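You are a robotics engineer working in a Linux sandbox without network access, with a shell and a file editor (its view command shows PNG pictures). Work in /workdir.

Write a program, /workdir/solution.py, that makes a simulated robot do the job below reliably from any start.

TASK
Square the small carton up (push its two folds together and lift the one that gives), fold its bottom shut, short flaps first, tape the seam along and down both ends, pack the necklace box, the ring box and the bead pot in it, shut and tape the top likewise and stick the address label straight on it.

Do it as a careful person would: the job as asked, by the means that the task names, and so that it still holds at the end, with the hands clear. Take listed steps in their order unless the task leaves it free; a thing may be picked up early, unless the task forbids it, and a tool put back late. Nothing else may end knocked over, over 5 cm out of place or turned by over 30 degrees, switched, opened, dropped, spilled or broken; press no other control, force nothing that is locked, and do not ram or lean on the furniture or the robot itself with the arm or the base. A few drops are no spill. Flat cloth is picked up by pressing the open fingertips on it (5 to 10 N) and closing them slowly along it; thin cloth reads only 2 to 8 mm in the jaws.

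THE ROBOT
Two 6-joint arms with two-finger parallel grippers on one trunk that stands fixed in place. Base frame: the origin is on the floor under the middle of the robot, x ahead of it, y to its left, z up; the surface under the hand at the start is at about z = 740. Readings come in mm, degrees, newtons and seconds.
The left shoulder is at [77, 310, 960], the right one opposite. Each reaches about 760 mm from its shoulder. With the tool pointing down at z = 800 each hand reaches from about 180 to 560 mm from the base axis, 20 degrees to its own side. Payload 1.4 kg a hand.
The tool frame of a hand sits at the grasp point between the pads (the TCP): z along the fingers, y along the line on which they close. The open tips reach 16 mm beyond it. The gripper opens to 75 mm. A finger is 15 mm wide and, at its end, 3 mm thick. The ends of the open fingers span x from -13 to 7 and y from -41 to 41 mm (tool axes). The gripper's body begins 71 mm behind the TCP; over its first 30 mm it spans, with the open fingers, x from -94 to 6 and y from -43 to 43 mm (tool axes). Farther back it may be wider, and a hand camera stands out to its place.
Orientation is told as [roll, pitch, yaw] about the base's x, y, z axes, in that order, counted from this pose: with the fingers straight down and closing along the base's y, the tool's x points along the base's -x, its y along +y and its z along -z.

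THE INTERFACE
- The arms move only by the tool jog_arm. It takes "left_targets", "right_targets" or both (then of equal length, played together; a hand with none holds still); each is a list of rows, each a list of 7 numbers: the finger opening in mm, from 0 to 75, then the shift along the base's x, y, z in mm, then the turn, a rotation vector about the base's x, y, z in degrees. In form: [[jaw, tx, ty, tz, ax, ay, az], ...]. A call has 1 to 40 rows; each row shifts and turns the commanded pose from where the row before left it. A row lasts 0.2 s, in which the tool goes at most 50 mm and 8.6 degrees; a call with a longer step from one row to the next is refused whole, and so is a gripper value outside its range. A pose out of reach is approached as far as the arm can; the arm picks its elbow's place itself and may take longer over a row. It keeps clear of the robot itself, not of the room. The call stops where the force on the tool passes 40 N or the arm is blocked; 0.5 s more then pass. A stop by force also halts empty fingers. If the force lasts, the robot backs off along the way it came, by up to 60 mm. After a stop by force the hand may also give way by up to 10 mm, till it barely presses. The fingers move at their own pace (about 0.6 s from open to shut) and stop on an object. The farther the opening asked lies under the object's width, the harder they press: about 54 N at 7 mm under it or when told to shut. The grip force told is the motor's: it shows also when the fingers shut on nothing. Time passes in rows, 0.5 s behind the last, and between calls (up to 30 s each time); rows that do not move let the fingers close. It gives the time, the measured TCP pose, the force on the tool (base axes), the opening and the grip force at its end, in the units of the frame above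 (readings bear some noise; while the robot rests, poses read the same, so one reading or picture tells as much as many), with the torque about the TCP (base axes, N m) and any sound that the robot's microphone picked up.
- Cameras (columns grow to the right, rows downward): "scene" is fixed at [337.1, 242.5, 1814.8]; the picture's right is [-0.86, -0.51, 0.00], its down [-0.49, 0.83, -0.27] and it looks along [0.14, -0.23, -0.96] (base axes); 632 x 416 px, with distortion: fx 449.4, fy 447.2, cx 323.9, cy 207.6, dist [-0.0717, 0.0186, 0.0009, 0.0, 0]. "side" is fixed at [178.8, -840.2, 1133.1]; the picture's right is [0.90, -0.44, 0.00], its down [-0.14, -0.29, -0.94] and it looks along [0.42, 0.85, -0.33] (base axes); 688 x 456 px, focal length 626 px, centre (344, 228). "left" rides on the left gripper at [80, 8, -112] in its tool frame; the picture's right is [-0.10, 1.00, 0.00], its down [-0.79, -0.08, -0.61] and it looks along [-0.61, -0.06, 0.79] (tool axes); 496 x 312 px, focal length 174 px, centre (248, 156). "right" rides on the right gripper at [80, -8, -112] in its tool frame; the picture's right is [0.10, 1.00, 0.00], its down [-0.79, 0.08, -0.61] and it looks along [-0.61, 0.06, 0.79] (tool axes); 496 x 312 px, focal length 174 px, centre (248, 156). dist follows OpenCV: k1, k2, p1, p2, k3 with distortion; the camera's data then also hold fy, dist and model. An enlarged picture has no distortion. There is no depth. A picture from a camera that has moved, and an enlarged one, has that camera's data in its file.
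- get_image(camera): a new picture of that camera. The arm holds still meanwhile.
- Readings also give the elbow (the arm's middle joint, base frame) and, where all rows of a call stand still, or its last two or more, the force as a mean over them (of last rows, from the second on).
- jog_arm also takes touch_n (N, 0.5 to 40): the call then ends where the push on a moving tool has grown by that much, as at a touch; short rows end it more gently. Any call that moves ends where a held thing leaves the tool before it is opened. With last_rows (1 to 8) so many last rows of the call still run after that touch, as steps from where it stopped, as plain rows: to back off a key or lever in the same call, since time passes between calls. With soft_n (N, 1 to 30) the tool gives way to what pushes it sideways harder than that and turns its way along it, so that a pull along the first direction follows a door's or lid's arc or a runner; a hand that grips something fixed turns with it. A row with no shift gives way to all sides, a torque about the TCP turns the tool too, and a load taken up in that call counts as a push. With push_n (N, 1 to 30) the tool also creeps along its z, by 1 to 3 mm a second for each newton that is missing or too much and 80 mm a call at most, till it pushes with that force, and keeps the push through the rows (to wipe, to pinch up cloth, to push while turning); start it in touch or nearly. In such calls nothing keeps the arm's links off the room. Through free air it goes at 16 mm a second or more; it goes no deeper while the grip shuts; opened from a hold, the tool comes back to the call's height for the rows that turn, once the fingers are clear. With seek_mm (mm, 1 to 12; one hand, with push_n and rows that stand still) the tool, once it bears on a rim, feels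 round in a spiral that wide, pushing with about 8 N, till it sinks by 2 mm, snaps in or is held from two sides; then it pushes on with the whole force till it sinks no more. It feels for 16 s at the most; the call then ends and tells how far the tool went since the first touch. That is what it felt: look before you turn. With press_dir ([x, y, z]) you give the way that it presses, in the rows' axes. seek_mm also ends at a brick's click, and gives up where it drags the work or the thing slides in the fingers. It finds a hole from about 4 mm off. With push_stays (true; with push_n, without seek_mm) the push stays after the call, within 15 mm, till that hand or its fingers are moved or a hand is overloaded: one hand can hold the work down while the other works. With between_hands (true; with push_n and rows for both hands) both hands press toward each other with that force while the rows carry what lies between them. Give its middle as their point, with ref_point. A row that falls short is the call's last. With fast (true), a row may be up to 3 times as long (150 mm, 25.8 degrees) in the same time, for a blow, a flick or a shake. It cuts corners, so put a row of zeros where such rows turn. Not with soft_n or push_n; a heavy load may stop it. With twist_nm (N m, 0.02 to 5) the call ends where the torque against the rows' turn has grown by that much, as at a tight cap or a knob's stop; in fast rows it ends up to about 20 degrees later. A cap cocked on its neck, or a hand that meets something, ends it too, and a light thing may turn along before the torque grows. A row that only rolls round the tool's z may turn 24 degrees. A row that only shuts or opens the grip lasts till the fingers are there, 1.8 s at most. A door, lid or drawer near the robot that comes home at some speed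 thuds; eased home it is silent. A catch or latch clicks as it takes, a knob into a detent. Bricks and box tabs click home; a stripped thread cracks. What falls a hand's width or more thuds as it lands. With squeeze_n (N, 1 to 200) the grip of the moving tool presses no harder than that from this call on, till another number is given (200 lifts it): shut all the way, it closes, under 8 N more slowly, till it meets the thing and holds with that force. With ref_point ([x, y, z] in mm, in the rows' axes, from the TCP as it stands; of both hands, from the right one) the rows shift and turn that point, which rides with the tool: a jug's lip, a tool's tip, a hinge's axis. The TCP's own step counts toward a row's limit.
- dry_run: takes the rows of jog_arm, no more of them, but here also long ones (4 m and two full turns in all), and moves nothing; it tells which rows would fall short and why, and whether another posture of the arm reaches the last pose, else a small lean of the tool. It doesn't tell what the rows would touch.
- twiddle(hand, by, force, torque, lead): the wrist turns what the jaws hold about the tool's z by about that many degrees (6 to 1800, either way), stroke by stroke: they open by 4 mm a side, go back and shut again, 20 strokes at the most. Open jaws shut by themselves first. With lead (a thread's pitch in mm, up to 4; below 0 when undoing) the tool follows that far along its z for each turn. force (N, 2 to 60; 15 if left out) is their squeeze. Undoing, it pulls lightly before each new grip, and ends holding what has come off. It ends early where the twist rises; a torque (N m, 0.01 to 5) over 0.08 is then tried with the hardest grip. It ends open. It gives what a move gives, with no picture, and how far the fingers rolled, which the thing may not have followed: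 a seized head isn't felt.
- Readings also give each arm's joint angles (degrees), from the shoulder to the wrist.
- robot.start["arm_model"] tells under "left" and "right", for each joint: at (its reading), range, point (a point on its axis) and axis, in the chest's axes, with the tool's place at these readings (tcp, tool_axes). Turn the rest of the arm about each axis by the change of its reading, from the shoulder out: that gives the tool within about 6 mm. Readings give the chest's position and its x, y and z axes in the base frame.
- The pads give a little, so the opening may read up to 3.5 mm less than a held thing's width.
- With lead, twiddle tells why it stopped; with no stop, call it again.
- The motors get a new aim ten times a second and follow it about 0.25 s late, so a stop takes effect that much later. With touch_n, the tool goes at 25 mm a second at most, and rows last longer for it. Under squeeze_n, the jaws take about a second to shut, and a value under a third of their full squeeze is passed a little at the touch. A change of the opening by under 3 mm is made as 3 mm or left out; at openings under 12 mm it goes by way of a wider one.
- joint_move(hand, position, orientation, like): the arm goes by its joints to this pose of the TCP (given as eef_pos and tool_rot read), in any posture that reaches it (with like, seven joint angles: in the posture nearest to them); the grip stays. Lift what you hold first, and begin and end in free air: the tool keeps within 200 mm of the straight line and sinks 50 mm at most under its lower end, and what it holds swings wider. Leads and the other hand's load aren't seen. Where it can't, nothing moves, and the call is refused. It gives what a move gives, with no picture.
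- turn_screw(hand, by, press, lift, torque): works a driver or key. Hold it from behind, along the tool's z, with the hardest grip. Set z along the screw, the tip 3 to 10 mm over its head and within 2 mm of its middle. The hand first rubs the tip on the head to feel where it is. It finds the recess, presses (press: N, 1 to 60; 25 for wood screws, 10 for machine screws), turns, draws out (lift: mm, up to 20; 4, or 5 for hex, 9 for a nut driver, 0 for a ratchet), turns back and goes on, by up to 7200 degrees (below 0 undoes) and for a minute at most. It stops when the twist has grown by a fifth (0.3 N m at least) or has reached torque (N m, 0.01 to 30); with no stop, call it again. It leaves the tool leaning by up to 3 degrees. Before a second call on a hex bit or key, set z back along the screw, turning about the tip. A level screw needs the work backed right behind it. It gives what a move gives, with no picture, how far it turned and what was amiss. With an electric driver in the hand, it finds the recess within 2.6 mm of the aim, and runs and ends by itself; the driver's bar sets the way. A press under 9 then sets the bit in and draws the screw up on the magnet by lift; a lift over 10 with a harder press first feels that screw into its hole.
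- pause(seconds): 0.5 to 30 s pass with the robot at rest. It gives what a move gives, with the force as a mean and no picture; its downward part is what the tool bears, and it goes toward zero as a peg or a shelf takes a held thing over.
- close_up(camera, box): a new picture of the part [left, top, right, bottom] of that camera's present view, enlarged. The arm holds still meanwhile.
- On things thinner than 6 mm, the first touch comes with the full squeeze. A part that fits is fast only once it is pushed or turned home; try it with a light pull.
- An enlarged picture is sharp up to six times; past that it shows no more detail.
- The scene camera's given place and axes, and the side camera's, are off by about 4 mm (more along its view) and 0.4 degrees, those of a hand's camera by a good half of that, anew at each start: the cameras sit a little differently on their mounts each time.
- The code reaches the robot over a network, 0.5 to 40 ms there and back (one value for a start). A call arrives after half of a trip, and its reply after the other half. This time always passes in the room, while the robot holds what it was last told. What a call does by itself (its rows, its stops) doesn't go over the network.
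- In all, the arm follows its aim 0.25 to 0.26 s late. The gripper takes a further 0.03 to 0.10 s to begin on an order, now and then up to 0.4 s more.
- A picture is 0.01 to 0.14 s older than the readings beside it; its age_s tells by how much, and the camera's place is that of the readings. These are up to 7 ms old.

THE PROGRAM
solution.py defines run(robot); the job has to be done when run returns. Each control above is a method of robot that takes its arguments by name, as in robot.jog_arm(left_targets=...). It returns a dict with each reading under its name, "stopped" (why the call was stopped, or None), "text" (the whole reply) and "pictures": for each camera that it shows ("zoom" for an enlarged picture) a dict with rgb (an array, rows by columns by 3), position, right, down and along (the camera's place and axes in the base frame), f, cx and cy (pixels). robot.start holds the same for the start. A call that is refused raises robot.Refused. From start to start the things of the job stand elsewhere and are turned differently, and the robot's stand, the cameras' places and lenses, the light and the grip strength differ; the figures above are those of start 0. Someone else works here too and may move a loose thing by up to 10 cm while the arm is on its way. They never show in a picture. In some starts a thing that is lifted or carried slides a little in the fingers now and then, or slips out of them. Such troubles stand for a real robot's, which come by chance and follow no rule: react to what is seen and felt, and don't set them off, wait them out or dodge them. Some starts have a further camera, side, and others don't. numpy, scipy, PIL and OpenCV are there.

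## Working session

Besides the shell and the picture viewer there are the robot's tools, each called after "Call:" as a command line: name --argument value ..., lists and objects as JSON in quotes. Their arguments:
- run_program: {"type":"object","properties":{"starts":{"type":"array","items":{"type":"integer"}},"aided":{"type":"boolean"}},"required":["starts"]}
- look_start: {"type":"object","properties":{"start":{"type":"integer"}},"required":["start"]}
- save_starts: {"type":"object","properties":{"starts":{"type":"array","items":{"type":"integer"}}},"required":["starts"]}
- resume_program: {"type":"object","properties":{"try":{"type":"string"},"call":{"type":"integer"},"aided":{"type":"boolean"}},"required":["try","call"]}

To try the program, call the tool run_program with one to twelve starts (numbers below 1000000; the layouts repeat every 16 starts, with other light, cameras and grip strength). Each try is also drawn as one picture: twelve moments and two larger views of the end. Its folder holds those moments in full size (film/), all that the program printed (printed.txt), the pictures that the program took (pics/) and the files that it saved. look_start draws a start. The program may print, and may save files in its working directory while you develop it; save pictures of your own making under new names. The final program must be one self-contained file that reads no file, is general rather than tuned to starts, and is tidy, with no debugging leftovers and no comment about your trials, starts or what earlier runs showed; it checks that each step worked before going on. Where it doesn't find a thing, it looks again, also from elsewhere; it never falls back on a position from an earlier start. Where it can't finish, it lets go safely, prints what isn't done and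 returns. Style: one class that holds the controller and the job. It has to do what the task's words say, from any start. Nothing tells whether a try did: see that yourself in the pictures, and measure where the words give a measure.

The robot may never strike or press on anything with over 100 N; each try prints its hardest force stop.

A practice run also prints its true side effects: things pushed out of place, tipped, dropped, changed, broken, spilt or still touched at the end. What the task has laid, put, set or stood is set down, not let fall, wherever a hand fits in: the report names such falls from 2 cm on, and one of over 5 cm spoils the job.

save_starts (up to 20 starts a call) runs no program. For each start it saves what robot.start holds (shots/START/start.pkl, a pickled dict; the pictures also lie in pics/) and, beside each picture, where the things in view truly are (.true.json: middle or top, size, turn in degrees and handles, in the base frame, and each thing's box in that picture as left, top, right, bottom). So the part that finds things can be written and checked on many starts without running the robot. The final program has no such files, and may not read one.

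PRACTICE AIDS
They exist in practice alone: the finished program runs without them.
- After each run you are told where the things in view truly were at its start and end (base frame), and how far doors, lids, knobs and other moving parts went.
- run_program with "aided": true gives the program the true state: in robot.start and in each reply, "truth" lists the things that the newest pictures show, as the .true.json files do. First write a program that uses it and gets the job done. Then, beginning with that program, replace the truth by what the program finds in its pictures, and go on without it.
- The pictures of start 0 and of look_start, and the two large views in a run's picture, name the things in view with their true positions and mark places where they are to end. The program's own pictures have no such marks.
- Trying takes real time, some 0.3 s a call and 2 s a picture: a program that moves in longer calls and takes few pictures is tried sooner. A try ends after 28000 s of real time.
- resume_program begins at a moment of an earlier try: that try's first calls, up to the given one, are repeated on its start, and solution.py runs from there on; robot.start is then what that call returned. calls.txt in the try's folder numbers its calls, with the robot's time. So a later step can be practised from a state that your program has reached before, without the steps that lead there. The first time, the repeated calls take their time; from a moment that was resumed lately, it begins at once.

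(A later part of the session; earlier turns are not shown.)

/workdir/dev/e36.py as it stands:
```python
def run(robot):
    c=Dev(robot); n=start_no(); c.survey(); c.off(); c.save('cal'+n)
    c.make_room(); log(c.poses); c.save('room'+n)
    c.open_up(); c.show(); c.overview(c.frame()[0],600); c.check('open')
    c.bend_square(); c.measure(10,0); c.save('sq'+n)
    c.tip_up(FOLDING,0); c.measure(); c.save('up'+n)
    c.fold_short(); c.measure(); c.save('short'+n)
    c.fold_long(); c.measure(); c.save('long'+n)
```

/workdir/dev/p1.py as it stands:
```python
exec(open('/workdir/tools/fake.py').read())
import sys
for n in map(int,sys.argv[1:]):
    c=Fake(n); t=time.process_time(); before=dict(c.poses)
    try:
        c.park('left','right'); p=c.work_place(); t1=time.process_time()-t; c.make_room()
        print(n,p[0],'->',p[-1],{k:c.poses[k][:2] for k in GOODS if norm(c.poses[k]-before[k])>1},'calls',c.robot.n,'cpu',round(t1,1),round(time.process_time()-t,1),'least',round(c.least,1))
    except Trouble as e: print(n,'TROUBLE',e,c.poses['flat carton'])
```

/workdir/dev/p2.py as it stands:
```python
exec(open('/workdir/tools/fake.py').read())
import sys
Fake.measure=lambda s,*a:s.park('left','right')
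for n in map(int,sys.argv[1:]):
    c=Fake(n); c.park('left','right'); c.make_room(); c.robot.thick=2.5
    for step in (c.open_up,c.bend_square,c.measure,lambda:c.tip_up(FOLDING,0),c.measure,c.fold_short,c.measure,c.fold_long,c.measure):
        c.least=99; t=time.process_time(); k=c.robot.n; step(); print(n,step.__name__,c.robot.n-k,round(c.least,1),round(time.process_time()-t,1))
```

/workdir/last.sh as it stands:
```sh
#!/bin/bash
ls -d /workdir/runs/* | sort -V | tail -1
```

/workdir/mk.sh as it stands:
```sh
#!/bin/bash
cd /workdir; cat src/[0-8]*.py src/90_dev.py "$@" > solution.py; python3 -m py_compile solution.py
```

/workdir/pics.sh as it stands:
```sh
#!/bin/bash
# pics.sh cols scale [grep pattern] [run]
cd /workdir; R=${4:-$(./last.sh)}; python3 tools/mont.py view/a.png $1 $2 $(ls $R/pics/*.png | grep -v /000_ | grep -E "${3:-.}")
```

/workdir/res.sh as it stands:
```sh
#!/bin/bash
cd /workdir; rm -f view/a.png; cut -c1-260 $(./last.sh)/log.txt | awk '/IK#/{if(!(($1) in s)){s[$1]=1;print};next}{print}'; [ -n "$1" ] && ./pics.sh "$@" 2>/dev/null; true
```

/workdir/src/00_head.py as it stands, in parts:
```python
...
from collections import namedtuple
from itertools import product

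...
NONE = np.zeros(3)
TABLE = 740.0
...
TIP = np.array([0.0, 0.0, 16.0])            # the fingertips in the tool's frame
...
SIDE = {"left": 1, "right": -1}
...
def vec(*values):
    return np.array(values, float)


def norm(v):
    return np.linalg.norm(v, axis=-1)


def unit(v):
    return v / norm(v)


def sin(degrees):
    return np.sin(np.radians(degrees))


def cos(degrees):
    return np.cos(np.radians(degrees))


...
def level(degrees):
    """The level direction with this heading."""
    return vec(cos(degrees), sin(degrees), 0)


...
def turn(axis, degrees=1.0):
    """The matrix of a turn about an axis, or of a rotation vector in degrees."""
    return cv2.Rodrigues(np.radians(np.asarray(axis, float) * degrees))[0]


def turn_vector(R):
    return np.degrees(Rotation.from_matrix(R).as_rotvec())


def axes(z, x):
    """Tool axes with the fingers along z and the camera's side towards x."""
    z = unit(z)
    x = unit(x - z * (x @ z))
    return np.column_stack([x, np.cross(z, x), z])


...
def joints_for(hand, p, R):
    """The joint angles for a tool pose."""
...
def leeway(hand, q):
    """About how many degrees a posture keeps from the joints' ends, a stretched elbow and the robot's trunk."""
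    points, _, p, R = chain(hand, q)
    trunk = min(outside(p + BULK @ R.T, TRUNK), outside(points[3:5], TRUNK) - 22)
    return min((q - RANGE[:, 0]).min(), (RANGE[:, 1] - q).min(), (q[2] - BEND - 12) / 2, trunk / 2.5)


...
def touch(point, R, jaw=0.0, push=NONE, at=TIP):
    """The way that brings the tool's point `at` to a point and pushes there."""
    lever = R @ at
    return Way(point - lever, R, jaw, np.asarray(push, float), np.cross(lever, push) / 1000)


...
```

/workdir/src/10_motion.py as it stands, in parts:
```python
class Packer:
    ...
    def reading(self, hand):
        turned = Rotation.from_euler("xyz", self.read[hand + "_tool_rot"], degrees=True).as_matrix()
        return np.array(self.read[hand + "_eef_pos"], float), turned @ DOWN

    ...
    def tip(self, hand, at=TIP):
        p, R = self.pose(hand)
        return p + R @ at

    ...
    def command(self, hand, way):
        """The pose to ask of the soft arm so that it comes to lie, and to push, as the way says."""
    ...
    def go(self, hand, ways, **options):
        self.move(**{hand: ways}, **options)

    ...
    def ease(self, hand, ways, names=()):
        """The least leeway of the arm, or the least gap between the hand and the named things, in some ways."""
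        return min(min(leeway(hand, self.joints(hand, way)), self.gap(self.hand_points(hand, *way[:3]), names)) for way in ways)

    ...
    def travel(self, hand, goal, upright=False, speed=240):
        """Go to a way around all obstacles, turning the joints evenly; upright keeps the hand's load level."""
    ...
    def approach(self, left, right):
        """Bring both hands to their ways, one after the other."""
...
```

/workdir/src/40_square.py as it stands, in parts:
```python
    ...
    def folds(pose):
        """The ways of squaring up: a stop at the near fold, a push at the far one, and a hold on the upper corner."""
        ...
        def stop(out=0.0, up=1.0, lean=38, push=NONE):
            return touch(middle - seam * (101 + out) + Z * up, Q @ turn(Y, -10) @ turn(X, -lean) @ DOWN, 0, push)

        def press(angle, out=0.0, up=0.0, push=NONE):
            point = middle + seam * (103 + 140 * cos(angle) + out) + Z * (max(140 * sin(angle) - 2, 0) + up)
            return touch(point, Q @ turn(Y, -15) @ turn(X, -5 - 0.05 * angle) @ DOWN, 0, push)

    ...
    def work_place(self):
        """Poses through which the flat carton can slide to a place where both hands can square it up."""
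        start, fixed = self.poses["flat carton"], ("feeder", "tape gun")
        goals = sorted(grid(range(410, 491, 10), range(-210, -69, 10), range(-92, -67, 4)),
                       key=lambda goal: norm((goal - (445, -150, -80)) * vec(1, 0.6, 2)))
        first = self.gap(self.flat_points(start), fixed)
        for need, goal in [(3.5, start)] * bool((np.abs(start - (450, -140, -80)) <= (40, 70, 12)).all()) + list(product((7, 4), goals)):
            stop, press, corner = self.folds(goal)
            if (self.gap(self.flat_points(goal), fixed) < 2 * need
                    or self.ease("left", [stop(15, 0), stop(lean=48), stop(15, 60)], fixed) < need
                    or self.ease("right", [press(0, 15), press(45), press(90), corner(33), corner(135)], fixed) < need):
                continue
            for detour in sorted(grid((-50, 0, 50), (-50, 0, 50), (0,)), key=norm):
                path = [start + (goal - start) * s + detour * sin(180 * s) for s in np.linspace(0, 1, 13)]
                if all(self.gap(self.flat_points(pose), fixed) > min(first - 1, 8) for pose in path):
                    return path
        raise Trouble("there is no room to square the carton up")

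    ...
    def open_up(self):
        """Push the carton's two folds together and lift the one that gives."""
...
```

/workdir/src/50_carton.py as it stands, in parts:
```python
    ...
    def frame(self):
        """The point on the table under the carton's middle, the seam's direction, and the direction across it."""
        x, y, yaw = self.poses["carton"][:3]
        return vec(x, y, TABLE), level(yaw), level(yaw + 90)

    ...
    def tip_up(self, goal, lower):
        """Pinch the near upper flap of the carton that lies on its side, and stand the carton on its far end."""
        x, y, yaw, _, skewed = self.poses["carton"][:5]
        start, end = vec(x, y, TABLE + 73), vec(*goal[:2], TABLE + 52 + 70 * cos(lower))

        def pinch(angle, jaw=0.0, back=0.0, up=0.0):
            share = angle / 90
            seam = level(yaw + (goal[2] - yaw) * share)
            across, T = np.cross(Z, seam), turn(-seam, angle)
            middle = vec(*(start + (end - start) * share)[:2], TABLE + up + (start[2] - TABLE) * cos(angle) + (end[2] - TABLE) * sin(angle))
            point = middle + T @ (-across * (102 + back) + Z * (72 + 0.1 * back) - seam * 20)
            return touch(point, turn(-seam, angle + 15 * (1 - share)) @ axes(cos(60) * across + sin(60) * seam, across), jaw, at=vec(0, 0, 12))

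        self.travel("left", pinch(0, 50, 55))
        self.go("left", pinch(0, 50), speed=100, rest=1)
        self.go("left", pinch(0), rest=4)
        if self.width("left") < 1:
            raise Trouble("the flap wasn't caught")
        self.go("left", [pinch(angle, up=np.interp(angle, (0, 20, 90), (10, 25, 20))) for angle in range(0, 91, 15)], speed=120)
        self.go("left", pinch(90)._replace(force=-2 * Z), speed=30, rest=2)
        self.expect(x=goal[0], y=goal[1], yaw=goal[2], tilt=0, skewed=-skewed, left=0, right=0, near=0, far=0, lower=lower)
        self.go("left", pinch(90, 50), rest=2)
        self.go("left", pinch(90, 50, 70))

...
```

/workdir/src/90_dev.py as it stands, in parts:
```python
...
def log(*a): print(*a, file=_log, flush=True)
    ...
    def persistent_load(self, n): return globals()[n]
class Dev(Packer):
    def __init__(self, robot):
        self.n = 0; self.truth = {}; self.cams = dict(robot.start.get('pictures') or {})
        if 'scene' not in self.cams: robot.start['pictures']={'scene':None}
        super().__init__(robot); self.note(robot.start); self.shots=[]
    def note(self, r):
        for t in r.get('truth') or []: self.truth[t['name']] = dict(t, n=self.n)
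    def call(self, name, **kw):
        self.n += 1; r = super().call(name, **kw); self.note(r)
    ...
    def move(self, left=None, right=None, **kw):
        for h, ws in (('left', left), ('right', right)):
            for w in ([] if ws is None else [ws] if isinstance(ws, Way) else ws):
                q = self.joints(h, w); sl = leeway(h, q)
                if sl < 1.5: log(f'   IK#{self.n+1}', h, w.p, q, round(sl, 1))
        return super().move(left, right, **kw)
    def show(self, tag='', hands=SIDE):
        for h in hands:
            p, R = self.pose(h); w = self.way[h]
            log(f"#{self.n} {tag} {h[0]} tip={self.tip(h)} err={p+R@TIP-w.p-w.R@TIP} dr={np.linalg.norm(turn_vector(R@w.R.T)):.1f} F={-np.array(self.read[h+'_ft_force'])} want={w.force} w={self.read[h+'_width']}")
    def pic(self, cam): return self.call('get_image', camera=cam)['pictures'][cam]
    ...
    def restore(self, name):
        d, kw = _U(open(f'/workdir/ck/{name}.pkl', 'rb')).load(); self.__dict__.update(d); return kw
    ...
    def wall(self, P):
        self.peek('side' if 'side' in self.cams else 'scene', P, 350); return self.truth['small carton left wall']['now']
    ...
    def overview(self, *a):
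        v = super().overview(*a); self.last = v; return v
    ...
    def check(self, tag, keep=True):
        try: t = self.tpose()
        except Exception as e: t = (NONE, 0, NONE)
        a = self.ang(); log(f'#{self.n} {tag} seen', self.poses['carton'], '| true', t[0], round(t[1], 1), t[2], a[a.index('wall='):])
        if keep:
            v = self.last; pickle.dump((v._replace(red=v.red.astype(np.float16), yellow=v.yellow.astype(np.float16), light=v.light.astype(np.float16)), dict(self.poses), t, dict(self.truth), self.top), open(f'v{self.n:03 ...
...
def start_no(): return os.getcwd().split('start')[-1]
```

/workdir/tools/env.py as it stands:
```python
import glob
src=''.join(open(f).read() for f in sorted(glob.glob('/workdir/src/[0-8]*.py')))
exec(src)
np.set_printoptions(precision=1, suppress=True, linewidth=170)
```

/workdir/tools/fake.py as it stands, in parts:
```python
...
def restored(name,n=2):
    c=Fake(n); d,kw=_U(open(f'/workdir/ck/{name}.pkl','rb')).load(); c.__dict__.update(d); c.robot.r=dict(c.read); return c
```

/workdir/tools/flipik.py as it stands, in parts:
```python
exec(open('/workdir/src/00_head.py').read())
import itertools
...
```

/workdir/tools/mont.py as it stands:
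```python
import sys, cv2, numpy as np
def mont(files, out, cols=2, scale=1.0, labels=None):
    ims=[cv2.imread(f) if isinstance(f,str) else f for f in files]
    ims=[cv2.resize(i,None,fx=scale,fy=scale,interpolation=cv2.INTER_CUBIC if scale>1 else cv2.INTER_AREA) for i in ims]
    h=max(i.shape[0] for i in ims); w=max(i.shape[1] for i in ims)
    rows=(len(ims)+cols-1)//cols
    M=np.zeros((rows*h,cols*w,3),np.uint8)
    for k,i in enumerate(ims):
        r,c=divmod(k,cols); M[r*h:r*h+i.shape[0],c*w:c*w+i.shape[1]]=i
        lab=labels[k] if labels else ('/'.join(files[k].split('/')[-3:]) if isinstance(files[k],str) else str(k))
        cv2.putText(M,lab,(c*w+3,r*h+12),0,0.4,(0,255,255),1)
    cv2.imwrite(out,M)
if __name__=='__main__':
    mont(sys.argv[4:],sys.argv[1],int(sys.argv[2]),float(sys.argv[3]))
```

```bash
cd /workdir && cat > /tmp/q.py <<'E'
exec(open('/workdir/tools/env.py').read())
def pinch(x,y,yaw,back,slant,aside,along=-20):
    seam=level(yaw); across=np.cross(Z,seam); middle=vec(x,y,TABLE+73)
    point=middle+(-across*(102+back)+Z*(72+.1*back)+seam*along)
    return touch(point,turn(-seam,slant)@axes(cos(aside)*across+sin(aside)*seam,across),0,at=vec(0,0,12))
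for slant,aside in ((15,60),(25,60),(15,70),(25,70),(15,78),(25,50)):
    print(slant,aside)
    for yaw in (-92,-80,-70):
        print('  ',yaw,[[int(min(leeway('left',joints_for('left',*pinch(x,y,yaw,b,slant,aside)[:2])) for b in (0,45))) for x in (415,440,465,490)] for y in (-80,-140,-200)])
E
python3 /tmp/q.py
```

```text
15 60
   -92 [[-7, -5, -2, 0], [-4, -4, -2, 4], [-4, -4, -2, 4]]
   -80 [[-5, -4, -3, 3], [-5, -4, -3, 3], [-5, -4, -3, 3]]
   -70 [[-5, -4, -3, 0], [-5, -4, -3, 0], [-5, -4, -3, 0]]
25 60
   -92 [[2, 4, 5, 10], [2, 4, 5, 10], [2, 4, 5, 10]]
   -80 [[1, 4, 4, 7], [1, 4, 4, 7], [1, 4, 4, 7]]
   -70 [[-2, 4, 5, 7], [-2, 4, 5, 7], [-2, 4, 5, 7]]
15 70
   -92 [[-14, -11, -7, -3], [-5, -4, 1, 4], [-5, -4, 1, 8]]
   -80 [[-6, -5, -3, 0], [-6, -5, -3, 1], [-6, -5, -3, 1]]
   -70 [[-6, -5, -4, 1], [-6, -5, -4, 1], [-6, -5, -4, 1]]
25 70
   -92 [[-2, 0, 3, 6], [2, 3, 5, 13], [2, 3, 5, 13]]
   -80 [[1, 2, 3, 7], [1, 2, 3, 7], [1, 2, 3, 7]]
   -70 [[0, 2, 2, 6], [0, 2, 2, 6], [0, 2, 2, 6]]
15 78
   -92 [[-18, -14, -10, -6], [-7, -4, -1, 1], [-6, -3, 5, 9]]
   -80 [[-12, -10, -7, -4], [-6, -6, 0, 2], [-6, -6, 0, 3]]
   -70 [[-6, -6, -3, 0], [-6, -6, -3, 0], [-6, -6, -3, 0]]
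25 50
   -92 [[2, 4, 5, 9], [2, 4, 5, 9], [2, 4, 5, 9]]
   -80 [[-3, 4, 4, 8], [-3, 4, 4, 8], [-3, 4, 4, 8]]
   -70 [[-5, 2, 6, 9], [-5, 2, 6, 9], [-5, 2, 6, 9]]
```

```bash
cd /workdir && python3 - <<'E'
s=open('src/50_carton.py').read()
s=s.replace("def pinch(angle, jaw=0.0, back=0.0, up=0.0):","def pinch(slant, angle=0.0, jaw=0.0, back=0.0, up=0.0):")
s=s.replace("turn(-seam, angle + 15 * (1 - share))","turn(-seam, angle + slant * (1 - share))")
s=s.replace('''        self.travel("left", pinch(0, 50, 55))
        self.go("left", pinch(0, 50), speed=100, rest=1)
        self.go("left", pinch(0), rest=4)
''','''        slant = max(range(15, 37, 3), key=lambda slant: min(self.ease("left", [pinch(slant), pinch(slant, back=50)]), 7))
        pinch = partial(pinch, slant)
        self.travel("left", pinch(0, 50, 50))
        self.go("left", pinch(0, 50), speed=100, rest=1)
        self.go("left", pinch(0), rest=4)
''')
open('src/50_carton.py','w').write(s)
s=open('src/00_head.py').read()
s=s.replace("from itertools","from functools import partial\nfrom itertools")
open('src/00_head.py','w').write(s)
s=open('src/40_square.py').read()
s=s.replace("range(410, 491, 10)","range(430, 501, 10)").replace("(445, -150, -80)","(462, -150, -80)").replace("(450, -140, -80)) <= (40, 70, 12)","(465, -140, -80)) <= (35, 70, 12)")
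open('src/40_square.py','w').write(s)
E
(python3 dev/p2.py 2 14 11 | grep -v lambda > /tmp/a.txt & python3 dev/p1.py 0 8 11 14 15 9| cut -c1-60 > /tmp/b.txt; wait); cat /tmp/a.txt /tmp/b.txt; ./mk.sh dev/e36.py
```

```text
2 open_up 10 30.5 0.3
2 bend_square 6 28.9 0.1
2 fold_short 5 12.0 0.3
2 fold_long 18 13.5 0.4
14 open_up 10 27.1 0.4
   IK right [ 499.9 -429.2  865.6] [-25.1  76.9  13.8 103.3  54.6 -48.3] -15.3
   IK right [ 483.9 -316.7  936.3] [-13.3  50.1  48.4  87.   52.6 -33.9] 1.0
14 bend_square 6 -15.3 0.1
14 fold_short 5 12.0 0.4
14 fold_long 18 13.5 0.4
11 open_up 10 29.4 0.3
   IK right [ 489.9 -419.2  865.6] [-24.5  76.5  13.8 103.3  54.5 -47.7] -15.3
11 bend_square 6 -15.3 0.1
11 fold_short 5 12.0 0.4
11 fold_long 18 13.5 0.4
0 [ 552. -164.  -96.] -> [ 460. -150.  -80.] {'necklace box'
8 [ 475. -180.  -90.] -> [ 475. -180.  -90.] {'ring box': ar
11 [ 419. -271.  -63.] -> [ 440. -170.  -76.] {'necklace box
14 [ 424. -192.  -79.] -> [ 450. -180.  -76.] {'necklace box
15 [413. -93. -92.] -> [ 460. -130.  -80.] {'necklace box': 
9 [ 432. -261.  -61.] -> [ 460. -150.  -80.] {'necklace box'
```

Call:
run_program --starts '[27,30]' --aided true

```text
start 27: the program crashed; ended at 171 s after 83 calls; force stops 1, the hardest at 40 N; side effects: none; picture: runs/077_start27/film.png
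truly, at the start (base frame, mm): small carton middle [419.0, -272.0, 742.0], turned -63.0 degrees; necklace box middle [412.0, 84.0, 753.0], turned 177.0 degrees; small carton inside top [379.0, -292.0, 813.0], turned -63.0 degrees; ring box middle [364.0, -50.0, 758.0], turned 149.0 degrees; bead pot middle [404.0, 209.0, 767.0], turned 14.0 degrees; address label middle [556.0, 36.0, 815.0], turned -127.0 degrees; small carton left bottom flap middle [332.0, -282.0, 748.0], turned to 0.0 degrees (shut 90.0, open 0.0); small carton front bottom flap middle [342.0, -310.0, 742.0], turned to 0.0 degrees (shut 90.0, open 0.0); small carton left wall middle [405.0, -245.0, 748.0], turned to 2.0 degrees (shut 90.0, open 0.0); small carton back bottom flap middle [405.0, -435.0, 751.0], turned to 0.0 degrees (shut 90.0, open 0.0); small carton left top flap middle [479.0, -208.0, 748.0], turned to 0.0 degrees (shut 90.0, open 0.0); small carton back wall middle [482.0, -396.0, 751.0], turned to 178.0 degrees (shut 90.0, open 0.0); small carton front top flap middle [496.0, -233.0, 742.0], turned to 0.0 degrees (shut 90.0, open 0.0); small carton right bottom flap middle [422.0, -460.0, 744.0], turned to -0.0 degrees (shut 90.0, open 0.0); small carton back top flap middle [559.0, -358.0, 751.0], turned to 0.0 degrees (shut 90.0, open 0.0); red tape gun middle [498.0, -563.0, 769.0], turned 5.0 degrees
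truly, at the end (base frame, mm): small carton middle [434.0, -196.0, 742.0], turned -74.0 degrees; necklace box middle [380.0, 304.0, 753.0], turned -139.0 degrees; small carton inside top [391.0, -208.0, 813.0], turned -74.0 degrees; ring box middle [494.0, 181.0, 758.0], turned 150.0 degrees; bead pot middle [404.0, 209.0, 767.0], turned 14.0 degrees; address label middle [556.0, 36.0, 815.0], turned -127.0 degrees; small carton right wall middle [480.0, -360.0, 744.0], turned to 2.0 degrees (shut 90.0, open 0.0); small carton left wall middle [426.0, -167.0, 748.0], turned to 2.0 degrees (shut 90.0, open 0.0); red tape gun middle [498.0, -563.0, 769.0], turned 5.0 degrees; small carton right bottom flap middle [400.0, -382.0, 744.0], turned to -0.0 degrees (shut 90.0, open 0.0); small carton back wall middle [472.0, -331.0, 751.0], turned to 178.0 degrees (shut 90.0, open 0.0); small carton left bottom flap middle [346.0, -190.0, 748.0], turned to 0.0 degrees (shut 90.0, open 0.0); small carton left top flap middle [505.0, -145.0, 748.0], turned to 0.0 degrees (shut 90.0, open 0.0); small carton back bottom flap middle [389.0, -354.0, 751.0], turned to 0.0 degrees (shut 90.0, open 0.0); small carton front bottom flap middle [351.0, -220.0, 742.0], turned to 0.0 degrees (shut 90.0, open 0.0); small carton back top flap middle [555.0, -308.0, 751.0], turned to 0.0 degrees (shut 90.0, open 0.0)
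truly, parts that move: small carton left bottom flap turns from 90 (shut) to 0 (open) degrees: 0 at the start, 0 to 0 on the way, 0 at the end; small carton front bottom flap turns from 90 (shut) to 0 (open) degrees: 0 at the start, 0 to 0 on the way, 0 at the end; small carton left wall turns from 90 (shut) to 0 (open) degrees: 2 at the start, 2 to 2 on the way, 2 at the end; small carton back bottom flap turns from 90 (shut) to 0 (open) degrees: 0 at the start, 0 to 0 on the way, 0 at the end; small carton left top flap turns from 90 (shut) to 0 (open) degrees: 0 at the start, 0 to 0 on the way, 0 at the end; small carton back wall turns from 90 (shut) to 0 (open) degrees: 178 at the start, 178 to 178 on the way, 178 at the end; small carton front top flap turns from 90 (shut) to 0 (open) degrees: 0 at the start, 0 to 0 on the way, 0 at the end; small carton right bottom flap turns from 90 (shut) to 0 (open) degrees: -0 at the start, -0 to -0 on the way, -0 at the end
Traceback (most recent call last):
  File "solution.py", line 1215, in run
    c.open_up(); c.show(); c.overview(c.frame()[0],600); c.check('open')
    ~~~~~~~~~^^
  File "solution.py", line 995, in open_up
    self.move(stop(push=8 * seam - 5 * Z), press(0, push=-8 * seam - Z), speed=30)
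    ~~~~~~~~~^^^^^^^^^^^^^^^^^^^^^^^^^^^^^^^^^^^^^^^^^^^^^^^^^^^^^^^^^^^^^^^^^^^^^
  File "solution.py", line 1153, in move
    return super().move(left, right, **kw)
           ~~~~~~~~~~~~^^^^^^^^^^^^^^^^^^^
  File "solution.py", line 453, in move
    self.play({hand: line[first:first + 41] for hand, line in stations.items()}, options)
    ~~~~~~~~~^^^^^^^^^^^^^^^^^^^^^^^^^^^^^^^^^^^^^^^^^^^^^^^^^^^^^^^^^^^^^^^^^^^^^^^^^^^^
  File "solution.py", line 479, in play
    raise Trouble(f"an arm was stopped ({reply['stopped'] or 'out of reach'})")
<run_path>.Trouble: an arm was stopped (stopped in row 6 (left hand): the force on the tool passed its limit at 40 N (the readings are from after the stop); the commanded pose is now the measured one)

start 30: the program crashed; ended at 204 s after 96 calls; force stops 0; side effects: none; picture: runs/077_start30/film.png
truly, at the start (base frame, mm): small carton middle [424.0, -192.0, 742.0], turned -79.0 degrees; necklace box middle [420.0, 10.0, 753.0], turned -94.0 degrees; small carton inside top [380.0, -200.0, 813.0], turned -79.0 degrees; ring box middle [277.0, -38.0, 758.0], turned -146.0 degrees; bead pot middle [398.0, 134.0, 767.0], turned 72.0 degrees; address label middle [538.0, 30.0, 815.0], turned -90.0 degrees; small carton front bottom flap middle [339.0, -208.0, 742.0], turned to 0.0 degrees (shut 90.0, open 0.0); small carton left bottom flap middle [337.0, -178.0, 748.0], turned to 0.0 degrees (shut 90.0, open 0.0); small carton back bottom flap middle [365.0, -345.0, 751.0], turned to 0.0 degrees (shut 90.0, open 0.0); small carton right bottom flap middle [375.0, -374.0, 744.0], turned to -0.0 degrees (shut 90.0, open 0.0); small carton left wall middle [418.0, -162.0, 748.0], turned to 2.0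 degrees (shut 90.0, open 0.0); small carton back wall middle [450.0, -329.0, 751.0], turned to 178.0 degrees (shut 90.0, open 0.0); small carton right wall middle [456.0, -359.0, 744.0], turned to 2.0 degrees (shut 90.0, open 0.0); small carton left top flap middle [499.0, -147.0, 748.0], turned to 0.0 degrees (shut 90.0, open 0.0); small carton front top flap middle [509.0, -176.0, 742.0], turned to 0.0 degrees (shut 90.0, open 0.0); small carton back top flap middle [535.0, -313.0, 751.0], turned to 0.0 degrees (shut 90.0, open 0.0)
truly, at the end (base frame, mm): small carton middle [446.0, -189.0, 742.0], turned -77.0 degrees; necklace box middle [468.0, 181.0, 753.0], turned -49.0 degrees; small carton inside top [402.0, -200.0, 813.0], turned -77.0 degrees; ring box middle [309.0, 106.0, 758.0], turned -148.0 degrees; bead pot middle [398.0, 134.0, 767.0], turned 72.0 degrees; address label middle [538.0, 30.0, 815.0], turned -90.0 degrees; small carton left wall middle [439.0, -160.0, 748.0], turned to 2.0 degrees (shut 90.0, open 0.0); small carton right wall middle [485.0, -355.0, 744.0], turned to 2.0 degrees (shut 90.0, open 0.0); small carton back wall middle [478.0, -325.0, 751.0], turned to 178.0 degrees (shut 90.0, open 0.0); small carton left bottom flap middle [359.0, -179.0, 748.0], turned to 0.0 degrees (shut 90.0, open 0.0); small carton right top flap middle [565.0, -336.0, 744.0], turned to -0.1 degrees (shut 90.0, open 0.0); small carton right bottom flap middle [405.0, -374.0, 744.0], turned to -0.0 degrees (shut 90.0, open 0.0); small carton left top flap middle [519.0, -141.0, 748.0], turned to 0.0 degrees (shut 90.0, open 0.0); small carton back top flap middle [562.0, -305.0, 751.0], turned to 0.0 degrees (shut 90.0, open 0.0); small carton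 front bottom flap middle [362.0, -209.0, 742.0], turned to 0.1 degrees (shut 90.0, open 0.0); small carton back bottom flap middle [394.0, -345.0, 751.0], turned to 0.0 degrees (shut 90.0, open 0.0)
truly, parts that move: small carton front bottom flap turns from 90 (shut) to 0 (open) degrees: 0 at the start, 0 to 0.1 on the way, 0.1 at the end; small carton left bottom flap turns from 90 (shut) to 0 (open) degrees: 0 at the start, 0 to 0 on the way, 0 at the end; small carton back bottom flap turns from 90 (shut) to 0 (open) degrees: 0 at the start, 0 to 0 on the way, 0 at the end; small carton right bottom flap turns from 90 (shut) to 0 (open) degrees: -0 at the start, -0 to -0 on the way, -0 at the end; small carton left wall turns from 90 (shut) to 0 (open) degrees: 2 at the start, 2 to 2 on the way, 2 at the end; small carton back wall turns from 90 (shut) to 0 (open) degrees: 178 at the start, 178 to 178 on the way, 178 at the end; small carton right wall turns from 90 (shut) to 0 (open) degrees: 2 at the start, 2 to 2 on the way, 2 at the end; small carton left top flap turns from 90 (shut) to 0 (open) degrees: 0 at the start, 0 to 0 on the way, 0 at the end
Traceback (most recent call last):
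  File "solution.py", line 1215, in run
    c.open_up(); c.show(); c.overview(c.frame()[0],600); c.check('open')
    ~~~~~~~~~^^
  File "solution.py", line 997, in open_up
    self.move(*squeeze(11, 26), speed=60, rest=2)
    ~~~~~~~~~^^^^^^^^^^^^^^^^^^^^^^^^^^^^^^^^^^^^
  File "solution.py", line 1153, in move
    return super().move(left, right, **kw)
           ~~~~~~~~~~~~^^^^^^^^^^^^^^^^^^^
  File "solution.py", line 453, in move
    self.play({hand: line[first:first + 41] for hand, line in stations.items()}, options)
    ~~~~~~~~~^^^^^^^^^^^^^^^^^^^^^^^^^^^^^^^^^^^^^^^^^^^^^^^^^^^^^^^^^^^^^^^^^^^^^^^^^^^^
  File "solution.py", line 479, in play
    raise Trouble(f"an arm was stopped ({reply['stopped'] or 'out of reach'})")
<run_path>.Trouble: an arm was stopped (stopped in row 12 (right hand): the arm was blocked; the commanded pose is now the measured one)
```

```bash
cd /workdir && for s in 27 30; do echo == $s; cut -c1-400 runs/077_start$s/log.txt | tail -5; done; python3 tools/mont.py view/a.png 2 1 $(ls runs/077_start27/film/* | tail -1) $(ls runs/077_start30/film/* | tail -1); tail -8 runs/077_start27/calls.txt
```

```text
== 27
CHECKPOINT cal27 077_start27 36
{'tape gun': array([ 498.4, -557.6,    5.5]), 'feeder': array([590.2,  14.2, -36.7]), 'bead pot': array([410.2, 209. ,  -7.2]), 'ring box': array([500. , 180. , -31.8]), 'necklace box': array([380. , 300. ,  40.8]), 'flat carton': array([ 440.4, -196.4,  -74.6])}
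CHECKPOINT room27 077_start27 78
   !#83 stopped in row 6 (left hand): the force on the tool passed its limit at 40 N (the readings are from after the stop); the commanded pose is now the measured one
== 30
CHECKPOINT cal30 077_start30 36
{'tape gun': array([ 436.4, -617.6,    4.2]), 'feeder': array([569.6,  22.2,   0.5]), 'bead pot': array([391.6, 124.5,   1.9]), 'ring box': array([300. , 100. ,  31.5]), 'necklace box': array([460. , 180. , 130.6]), 'flat carton': array([ 438.6, -196.9,  -76. ])}
CHECKPOINT room30 077_start30 89
   !#96 stopped in row 12 (right hand): the arm was blocked; the commanded pose is now the measured one
76 156.6 s jog_arm
77 156.6 s close_up
78 157.0 s close_up
79 160.4 s jog_arm
80 165.9 s jog_arm
81 167.3 s jog_arm
82 169.6 s jog_arm
83 171.3 s jog_arm
```

View /workdir/view/a.png

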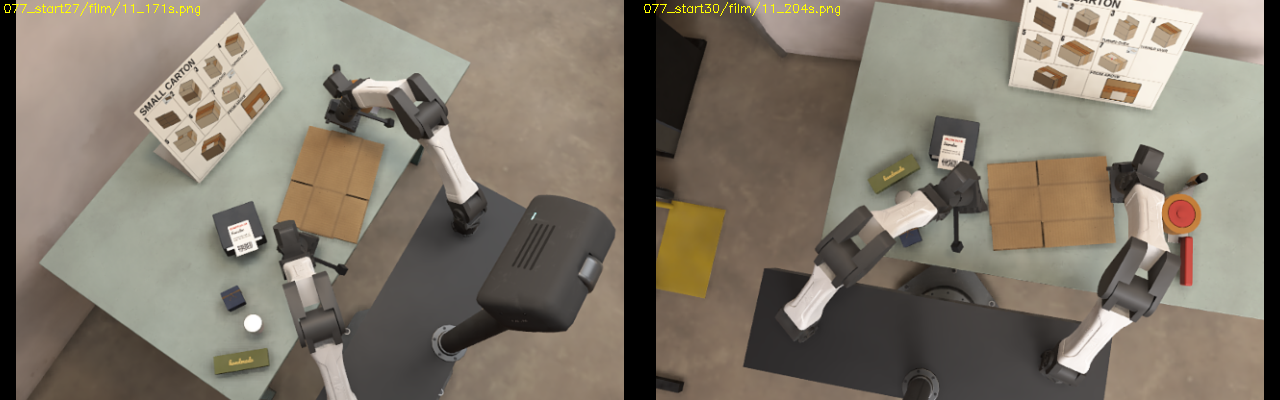

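```bash
cd /workdir && python3 - <<'E'
s=open('src/90_dev.py').read()
s=s.replace("        return super().move(left, right, **kw)\n","""        try: return super().move(left, right, **kw)
        finally:
            if VERBOSE[0]: self.show(hands=[h for h, w in (('left', left), ('right', right)) if w is not None])
""").replace("class Dev(Packer):","VERBOSE = [False]\nclass Dev(Packer):")
s+='''def run(robot):
    import traceback
    c = Dev(robot)
    try: main(c, start_no())
    except Exception as e: log(''.join(traceback.format_exception(e)[-3:])[-700:]); print('FAILED', repr(e)[:150])
'''
s=s.replace("w={self.read[h+'_width']}\")","w={self.read[h+'_width']} q={joints_for(h,*self.reading(h)).round()}\")")
open('src/90_dev.py','w').write(s)
E
cat > dev/e37.py <<'E'
def main(c,n):
    c.restore('room'+n); VERBOSE[0]=True
    c.open_up(); c.show(); c.overview(c.frame()[0],600); c.check('open')
E
./mk.sh dev/e37.py
```

```text
(no output)
```

Call:
resume_program --try "077_start27" --call 78 --aided true

```text
start 27: the program ran to its end; ended at 177 s after 7 calls; force stops 0; side effects: order carton is still touched; picture: runs/078_start27/film.png
truly, at the start (base frame, mm): small carton middle [419.0, -272.0, 742.0], turned -63.0 degrees; necklace box middle [412.0, 84.0, 753.0], turned 177.0 degrees; small carton inside top [379.0, -292.0, 813.0], turned -63.0 degrees; ring box middle [364.0, -50.0, 758.0], turned 149.0 degrees; bead pot middle [404.0, 209.0, 767.0], turned 14.0 degrees; address label middle [556.0, 36.0, 815.0], turned -127.0 degrees; small carton left bottom flap middle [332.0, -282.0, 748.0], turned to 0.0 degrees (shut 90.0, open 0.0); small carton front bottom flap middle [342.0, -310.0, 742.0], turned to 0.0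 degrees (shut 90.0, open 0.0); small carton left wall middle [405.0, -245.0, 748.0], turned to 2.0 degrees (shut 90.0, open 0.0); small carton back bottom flap middle [405.0, -435.0, 751.0], turned to 0.0 degrees (shut 90.0, open 0.0); small carton left top flap middle [479.0, -208.0, 748.0], turned to 0.0 degrees (shut 90.0, open 0.0); small carton back wall middle [482.0, -396.0, 751.0], turned to 178.0 degrees (shut 90.0, open 0.0); small carton front top flap middle [496.0, -233.0, 742.0], turned to 0.0 degrees (shut 90.0, open 0.0); small carton right bottom flap middle [422.0, -460.0, 744.0], turned to -0.0 degrees (shut 90.0, open 0.0); small carton back top flap middle [559.0, -358.0, 751.0], turned to 0.0 degrees (shut 90.0, open 0.0); red tape gun middle [498.0, -563.0, 769.0], turned 5.0 degrees
truly, at the end (base frame, mm): small carton middle [435.0, -196.0, 742.0], turned -76.0 degrees; necklace box middle [380.0, 304.0, 753.0], turned -139.0 degrees; small carton inside top [392.0, -207.0, 813.0], turned -76.0 degrees; ring box middle [494.0, 181.0, 758.0], turned 150.0 degrees; bead pot middle [404.0, 209.0, 767.0], turned 14.0 degrees; address label middle [556.0, 36.0, 815.0], turned -127.0 degrees; small carton left wall middle [427.0, -167.0, 748.0], turned to 2.0 degrees (shut 90.0, open 0.0); small carton back wall middle [470.0, -332.0, 751.0], turned to 178.0 degrees (shut 90.0, open 0.0); small carton left bottom flap middle [348.0, -187.0, 748.0], turned to 0.0 degrees (shut 90.0, open 0.0); small carton right bottom flap middle [397.0, -381.0, 744.0], turned to -0.0 degrees (shut 90.0, open 0.0); small carton left top flap middle [507.0, -146.0, 748.0], turned to 0.0 degrees (shut 90.0, open 0.0); red tape gun middle [498.0, -563.0, 769.0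], turned 5.0 degrees; small carton front bottom flap middle [351.0, -217.0, 742.0], turned to 0.0 degrees (shut 90.0, open 0.0); small carton back bottom flap middle [386.0, -353.0, 751.0], turned to 0.0 degrees (shut 90.0, open 0.0); small carton back top flap middle [553.0, -310.0, 751.0], turned to 0.0 degrees (shut 90.0, open 0.0); small carton front top flap middle [519.0, -175.0, 742.0], turned to 0.0 degrees (shut 90.0, open 0.0)
truly, parts that move: small carton left bottom flap turns from 90 (shut) to 0 (open) degrees: 0 at the start, 0 to 0 on the way, 0 at the end; small carton front bottom flap turns from 90 (shut) to 0 (open) degrees: 0 at the start, 0 to 0 on the way, 0 at the end; small carton left wall turns from 90 (shut) to 0 (open) degrees: 2 at the start, 2 to 2 on the way, 2 at the end; small carton back bottom flap turns from 90 (shut) to 0 (open) degrees: 0 at the start, 0 to 0 on the way, 0 at the end; small carton left top flap turns from 90 (shut) to 0 (open) degrees: 0 at the start, 0 to 0 on the way, 0 at the end; small carton back wall turns from 90 (shut) to 0 (open) degrees: 178 at the start, 178 to 178 on the way, 178 at the end; small carton front top flap turns from 90 (shut) to 0 (open) degrees: 0 at the start, 0 to 0 on the way, 0 at the end; small carton right bottom flap turns from 90 (shut) to 0 (open) degrees: -0 at the start, -0 to -0 on the way, -0 at the end
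FAILED Trouble('an arm was stopped (stopped in row 13 (right hand): the arm was blocked; the commanded pose is now the measured one)')
```

```bash
cd /workdir && ./res.sh
```

```text
#79  r tip=[ 509.5 -445.7  810.9] err=[ 0.9 -1.5  0.9] dr=0.3 F=[ 3.4 -1.  -0.7] want=[0. 0. 0.] w=0.0 q=[-18.  41.  85.  37.  84. -32.]
#80  l tip=[409.5 -81.5 809.1] err=[ 0.   2.1 -0.9] dr=0.4 F=[ 2.4 -2.3 -0.8] want=[0. 0. 0.] w=0.0 q=[38. 40. 98.  9. 76. 51.]
#81  l tip=[411.4 -84.  749.9] err=[ 2.  -0.4  1.9] dr=0.3 F=[ 0.6 -0.2 -1.3] want=[0. 0. 0.] w=0.0 q=[38. 49. 99. -1. 76. 51.]
#81  r tip=[ 510.  -445.2  752.7] err=[ 1.5 -1.   4.7] dr=0.4 F=[-1.5  0.3 -0.2] want=[0. 0. 0.] w=0.0 q=[-18.  46.  89.  26.  84. -32.]
#82  l tip=[407.4 -78.9 740.4] err=[-2.1  4.7  0.4] dr=1.1 F=[ 2.4 -3.9 -8.2] want=[ 0.  0. -5.] w=0.0 q=[38. 50. 99. -1. 76. 51.]
#82  r tip=[ 507.7 -444.7  745.1] err=[-0.9 -0.5  5.1] dr=0.3 F=[ 1.9  0.3 -4.4] want=[ 0.  0. -2.] w=0.0 q=[-18.  47.  90.  25.  84. -32.]
#83  l tip=[ 410.2 -103.5  742.9] err=[-3.4 -4.5  1.9] dr=1.2 F=[ 1.3 -6.8 -3.1] want=[ 2.1 -7.7 -5. ] w=0.0 q=[40. 52. 95. -2. 75. 52.]
#83  r tip=[ 504.4 -430.1  744.7] err=[-0.5  0.6  4.7] dr=0.6 F=[-4.   9.7 -1.1] want=[-2.1  7.7 -1. ] w=0.0 q=[-16.  46.  92.  24.  84. -31.]
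#84  l tip=[ 410.2 -103.4  742.7] err=[-3.4 -4.4  1.7] dr=1.1 F=[ 3.8 -7.8 -5.9] want=[ 2.4 -8.7 -6.3] w=0.0 q=[40. 52. 95. -1. 75. 52.]
#84  r tip=[ 500.6 -429.4  761. ] err=[-3.5 -1.1 -3.7] dr=0.9 F=[ 0.5  8.7 -0.1] want=[-2.4  8.7 -0.6] w=0.0 q=[-16.  43.  93.  27.  85. -31.]
   !#85 stopped in row 13 (right hand): the arm was blocked; the commanded pose is now the measured one
#85  l tip=[ 409.2 -100.5  742.2] err=[-0. -0. -0.] dr=0.0 F=[ 1.  -0.  -0.4] want=[0. 0. 0.] w=0.0 q=[40. 52. 95. -0. 76. 51.]
#85  r tip=[ 507.6 -434.7  767.4] err=[0. 0. 0.] dr=0.0 F=[-0.   0.1 -0.3] want=[0. 0. 0.] w=0.0 q=[-16.  43.  92.  26.  87. -32.]
  File "solution.py", line 453, in move
    self.play({hand: line[first:first + 41] for hand, line in stations.items()}, options)
    ~~~~~~~~~^^^^^^^^^^^^^^^^^^^^^^^^^^^^^^^^^^^^^^^^^^^^^^^^^^^^^^^^^^^^^^^^^^^^^^^^^^^^
  File "solution.py", line 479, in play
    raise Trouble(f"an arm was stopped ({reply['stopped'] or 'out of reach'})")
<run_path>.Trouble: an arm was stopped (stopped in row 13 (right hand): the arm was blocked; the commanded pose is now the measured one)
```

```bash
cd /workdir && cat > /tmp/q.py <<'E'
exec(open('/workdir/tools/fake.py').read())
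c=restored('room27')
for pose in (c.poses['flat carton'],vec(462,-152,-77)):
  seam=level(pose[2]); stop,press,corner=c.folds(pose); line=unit(seam*(204+140*cos(11))+Z*(140*sin(11)-3))
  for F in (20,26):
    for h,w in (('left',stop(push=line*F-Z*8)),('right',press(11,push=-line*F))):
        p,R=c.command(h,w); p0,R0=c.command(h,w._replace(force=NONE,torque=NONE)); print(F,h,round(norm(p-p0)),round(norm(turn_vector(R@R0.T))),joints_for(h,p,R)-joints_for(h,p0,R0))
E
python3 /tmp/q.py; grep -h -B3 -A1 "blocked" runs/0[0-6]*/log.txt runs/0[0-6]*/printed.txt 2>/dev/null | cut -c1-200 | head -20; grep -h "shortened" runs/*/log.txt; for r in 020 021 022 023_start2 023_start5 023_start15 024; do echo $r; cut -c1-150 runs/${r}*/log.txt 2>/dev/null | grep -E "wall=|^#" | head -9; done 2>/dev/null | head -50
```

```text
20 left 100 20 [  3.4  -0.3  -3.1 -16.   -4.7   3.1]
20 right 136 29 [  5.5   1.9   3.1  15.6 -17.9   5.1]
26 left 147 29 [  4.4  -1.2  -4.6 -22.4  -7.    4.4]
26 right 173 37 [  7.2   2.4   4.1  20.2 -23.2   6.7]
20 left 90 18 [  4.2   0.   -2.6 -14.1  -6.3   3.1]
20 right 128 26 [  6.    1.5   2.4  11.8 -19.2   5.1]
26 left 132 26 [  5.4  -0.8  -3.9 -19.7  -9.3   4.4]
26 right 163 34 [  7.8   2.    3.1  15.4 -24.9   6.7]
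#31 th100 r tip=[ 530.6 -281.9  916.1] dp=[ 87.  -84.6  44.8] dr=27.9 F=[  4.9 -16.8   9.8] w=0.0 
c=[472.0, -91.0, 793.0] yaw=-73.0 tilt=31 walls=2.0,178.0,2.0 bot(l,r,f,b)=[0.0, -0.0, -0.0, 0.0] top=[0.0, -0.0, 0.0, 0.0]
   ! stops so far: 1
   ! stopped in row 4 (right hand): the arm was blocked; the commanded pose is now the measured one
STOP stopped in row 4 (right hand): the arm was blocked; the commanded pose is now the measured one
#33 th110 l tip=[439.9  -5.4 745.4] dp=[ 2.2 14.4  8.6] dr=3.5 F=[1.2 2.4 1.8] w=0.0 stopped in row 4 (right hand): the arm was blocked; the commanded pose
#33 th110 r tip=[ 565.6 -271.1  942.3] dp=[0. 0. 0.] dr=0.0 F=[-0.8  0.5  0.5] w=0.0 stopped in row 4 (right hand): the arm was blocked; the commanded pose
c=[486.0, -103.0, 742.0] yaw=-67.0 tilt=0 walls=2.0,178.0,2.0 bot(l,r,f,b)=[0.2, 0.0, 0.3, 0.3] top=[0.2, -0.0, 0.1, 0.3]
--
#17 F28 r tip=[ 432.6 -355.6  750.4] dp=[  33.6 -127.9  -15.9] dr=30.0 F=[  1.  -28.6  -0.1] w=0.0 
c=[438.0, -122.0, 744.0] yaw=-92.0 tilt=1 walls=2.1,177.9,2.1 bot(l,r,f,b)=[0.0, -0.0, 0.0, 0.0] top=[0.0, -0.0, 0.0, 0.0]
   ! stops so far: 1
   ! stopped in row 4 (right hand): the arm was blocked; the commanded pose is now the measured one
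STOP stopped in row 4 (right hand): the arm was blocked; the commanded pose is now the measured one
#19 F32 l tip=[433.3 -20.1 747.3] dp=[0. 0. 0.] dr=0.0 F=[-2.1  1.3  0.4] w=0.0 stopped in row 4 (right hand): the arm was blocked; the commanded pose
#19 F32 r tip=[ 436.4 -374.1  750.6] dp=[0. 0. 0.] dr=0.0 F=[-0.6 -0.2  0.9] w=0.0 stopped in row 4 (right hand): the arm was blocked; the commanded pose
c=[438.0, -123.0, 742.0] yaw=-91.0 tilt=0 walls=2.0,178.0,2.0 bot(l,r,f,b)=[0.0, -0.0, -0.0, 0.0] top=[0.0, -0.0, 0.0, 0.0]
--
  rest 2.0
   !#70 stopped in row 12 (right hand): the force on the tool passed its limit at 40 N (the readings are from after the stop); the commanded pose is now the measured one
shortened 19.719308647363846
shortened 19.72054219693888
shortened 20.044907650351547
shortened 20.575261302626416
shortened 19.330377727699386
shortened 19.801196889127596
shortened 19.031654258993512
020
#6  l tip=[438.3 -19.8 744. ] dp=[ 9.9 -4.5 20.8] dr=2.8 F=[1.1 1.4 4.6] w=0.0 
#6  r tip=[ 438.5 -229.9  878.6] dp=[-2.8 -9.   5.1] dr=2.0 F=[-2.1 -3.   2.6] w=0.0 
#8  l tip=[438.7 -19.2 743.2] dp=[ 13.6 -15.   29. ] dr=5.2 F=[0.1 1.8 7. ] w=0.0 
#8  r tip=[ 440.4 -351.4  799.4] dp=[-0.3  2.   2.8] dr=0.7 F=[-0.5  0.9  0.8] w=0.0 
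#10  l tip=[438.4 -19.9 744.1] dp=[ 9.9 -4.7 20.7] dr=2.9 F=[-0.7  2.4  5.2] w=0.0 
#10  r tip=[ 431.1 -213.8  867.7] dp=[ -7.4 -19.5  12.4] dr=5.0 F=[-2.6 -5.3  1. ] w=0.0 
#12  l tip=[437.4  78.3 857.8] dp=[-0.5 -0.8 -3.2] dr=0.7 F=[-0.5 -0.4 -0.8] w=0.0 
#12  r tip=[ 433.3 -206.9  867.2] dp=[ -5.5 -12.7  11.9] dr=4.1 F=[-1.5 -1.4  2.8] w=0.0 
#14  l tip=[437.4  78.  858.5] dp=[-0.5 -1.1 -2.5] dr=0.6 F=[ 0.7 -0.1 -0.6] w=0.0 
021
110 c=[446.0, -86.0, 792.0] yaw=-90.0 tilt=30 wall=2.1 bot(lrfb)=[0.0, -0.0, 0.0, 0.0] top=[0.0, -0.0, 0.0, 0.0]
#6  l tip=[439.7   0.6 746. ] err=[ 1.7 21.6  5. ] dr=2.3 F=[  2.1 -13.5 -11.6] want=[ 0.  -1.5 -4.7] w=0.0
#6  r tip=[ 442.3 -286.9  909.5] err=[   4.3 -109.8   39.9] dr=22.7 F=[  0.8  22.1 -13. ] want=[ 0.   1.5 -3.3] w=0.0
149 c=[438.0, 60.0, 763.0] yaw=-90.0 tilt=6 wall=2.0 bot(lrfb)=[0.3, 0.5, -0.3, -1.2] top=[0.2, 0.4, 0.0, -0.1]
#9  l tip=[435.8 167.4 890.7] err=[-2.2 -1.6 -0.3] dr=0.3 F=[-0.8 -0.4  0.5] want=[0. 0. 0.] w=0.0
#9  r tip=[ 431.1 -102.   800.9] err=[-6.9  3.  -9.3] dr=1.9 F=[ 0.2  1.4 -0.1] want=[ 0.   0.8 -3.6] w=0.0
free c=[438.0, 60.0, 763.0] yaw=-90.0 tilt=6 wall=2.0 bot(lrfb)=[0.3, 0.5, -0.3, -1.2] top=[0.2, 0.4, -0.2, -0.1]
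022
023_start2
023_start5
023_start15
024
110 c=[438.0, -123.0, 744.0] yaw=-92.0 tilt=1 wall=111.0 bot(lrfb)=[0.0, -0.0, 0.1, 0.0] top=[0.9, -0.0, 0.0, -0.0]
#9  l tip=[431.4 -20.1 744.6] err=[-6.6  0.9  3.6] dr=2.1 F=[ 0.5 -2.5 -6. ] want=[ 0.  -1.5 -4.9] w=0.0
#9  r tip=[ 434.1 -179.9  865.7] err=[-3.9 -2.8 -3.8] dr=1.1 F=[ 3.1  2.5 -1.8] want=[ 0.   1.5 -3.3] w=0.0
125 c=[438.0, -90.0, 742.0] yaw=-92.0 tilt=0 wall=113.5 bot(lrfb)=[-0.0, -0.0, 0.0, 0.0] top=[0.9, -0.0, 0.0, -0.0]
#12  r tip=[ 432.4 -147.1  846. ] err=[-5.6 -2.4 -6.7] dr=1.4 F=[ 1.2  1.  -1.2] want=[ 0.   0.7 -3.7] w=0.0
137 c=[438.0, -71.0, 742.0] yaw=-94.0 tilt=0 wall=117.8 bot(lrfb)=[-0.0, -0.0, 0.0, 0.0] top=[0.9, -0.0, 0.0, -0.0]
#14  r tip=[ 430.7 -127.1  827.5] err=[-7.3 -4.5 -6. ] dr=2.0 F=[ 0.9  1.7 -2.1] want=[ 0.   0.7 -3.7] w=0.0
149 c=[441.0, -49.0, 742.0] yaw=-96.0 tilt=0 wall=120.0 bot(lrfb)=[-0.0, -0.0, 0.0, 0.0] top=[0.9, -0.0, 0.0, -0.0]
#16  r tip=[ 431.2 -112.5  805.8] err=[-6.8 -7.5 -4.3] dr=2.3 F=[ 1.3  1.9 -1.3] want=[ 0.   0.8 -3.6] w=0.0
```

```bash
cd /workdir && cat > dev/e37.py <<'E'
def main(c,n):
    c.restore('room'+n); pose=c.poses['flat carton']; seam=level(pose[2]); stop,press0,corner=c.folds(pose)
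    def press(angle,out=0,up=0,push=NONE,lean=5):
        w=press0(angle,out,up); return touch(w.p+w.R@TIP,turn(np.cross(Z,seam),lean-5)@w.R,0,push)
    def squeeze(angle,force,lean):
        line=unit(seam*(204+140*cos(angle))+Z*(140*sin(angle)-3)); return stop(push=line*force-Z*(6+.25*force)),press(angle,push=-line*force,lean=lean)
    c.approach(stop(16,70),press(0,14,70)); c.move(stop(16,8),press(0,14,8),speed=100)
    c.move(stop(16,0,push=-5*Z),press(0,14,push=-2*Z),speed=25); c.move(stop(push=8*seam-5*Z),press(0,push=-8*seam-Z),speed=30)
    c.move(*squeeze(14,9,20),speed=40); log(c.way['right'].R[:,2])
    for F in range(14,34,2):
        c.move(*squeeze(14,F,20),speed=60,rest=2); w=c.wall(vec(*pose[:2],740))
        log(F,w,c.truth['small carton']['tilt'],[(round(norm(c.asked[h][0]-c.reading(h)[0])),round(norm(turn_vector(c.asked[h][1]@c.reading(h)[1].T)))) for h in SIDE],round(norm(c.tip('left')-c.tip('right')),1)); c.show()
        if w>20: break
E
./mk.sh dev/e37.py
```

```text
(no output)
```

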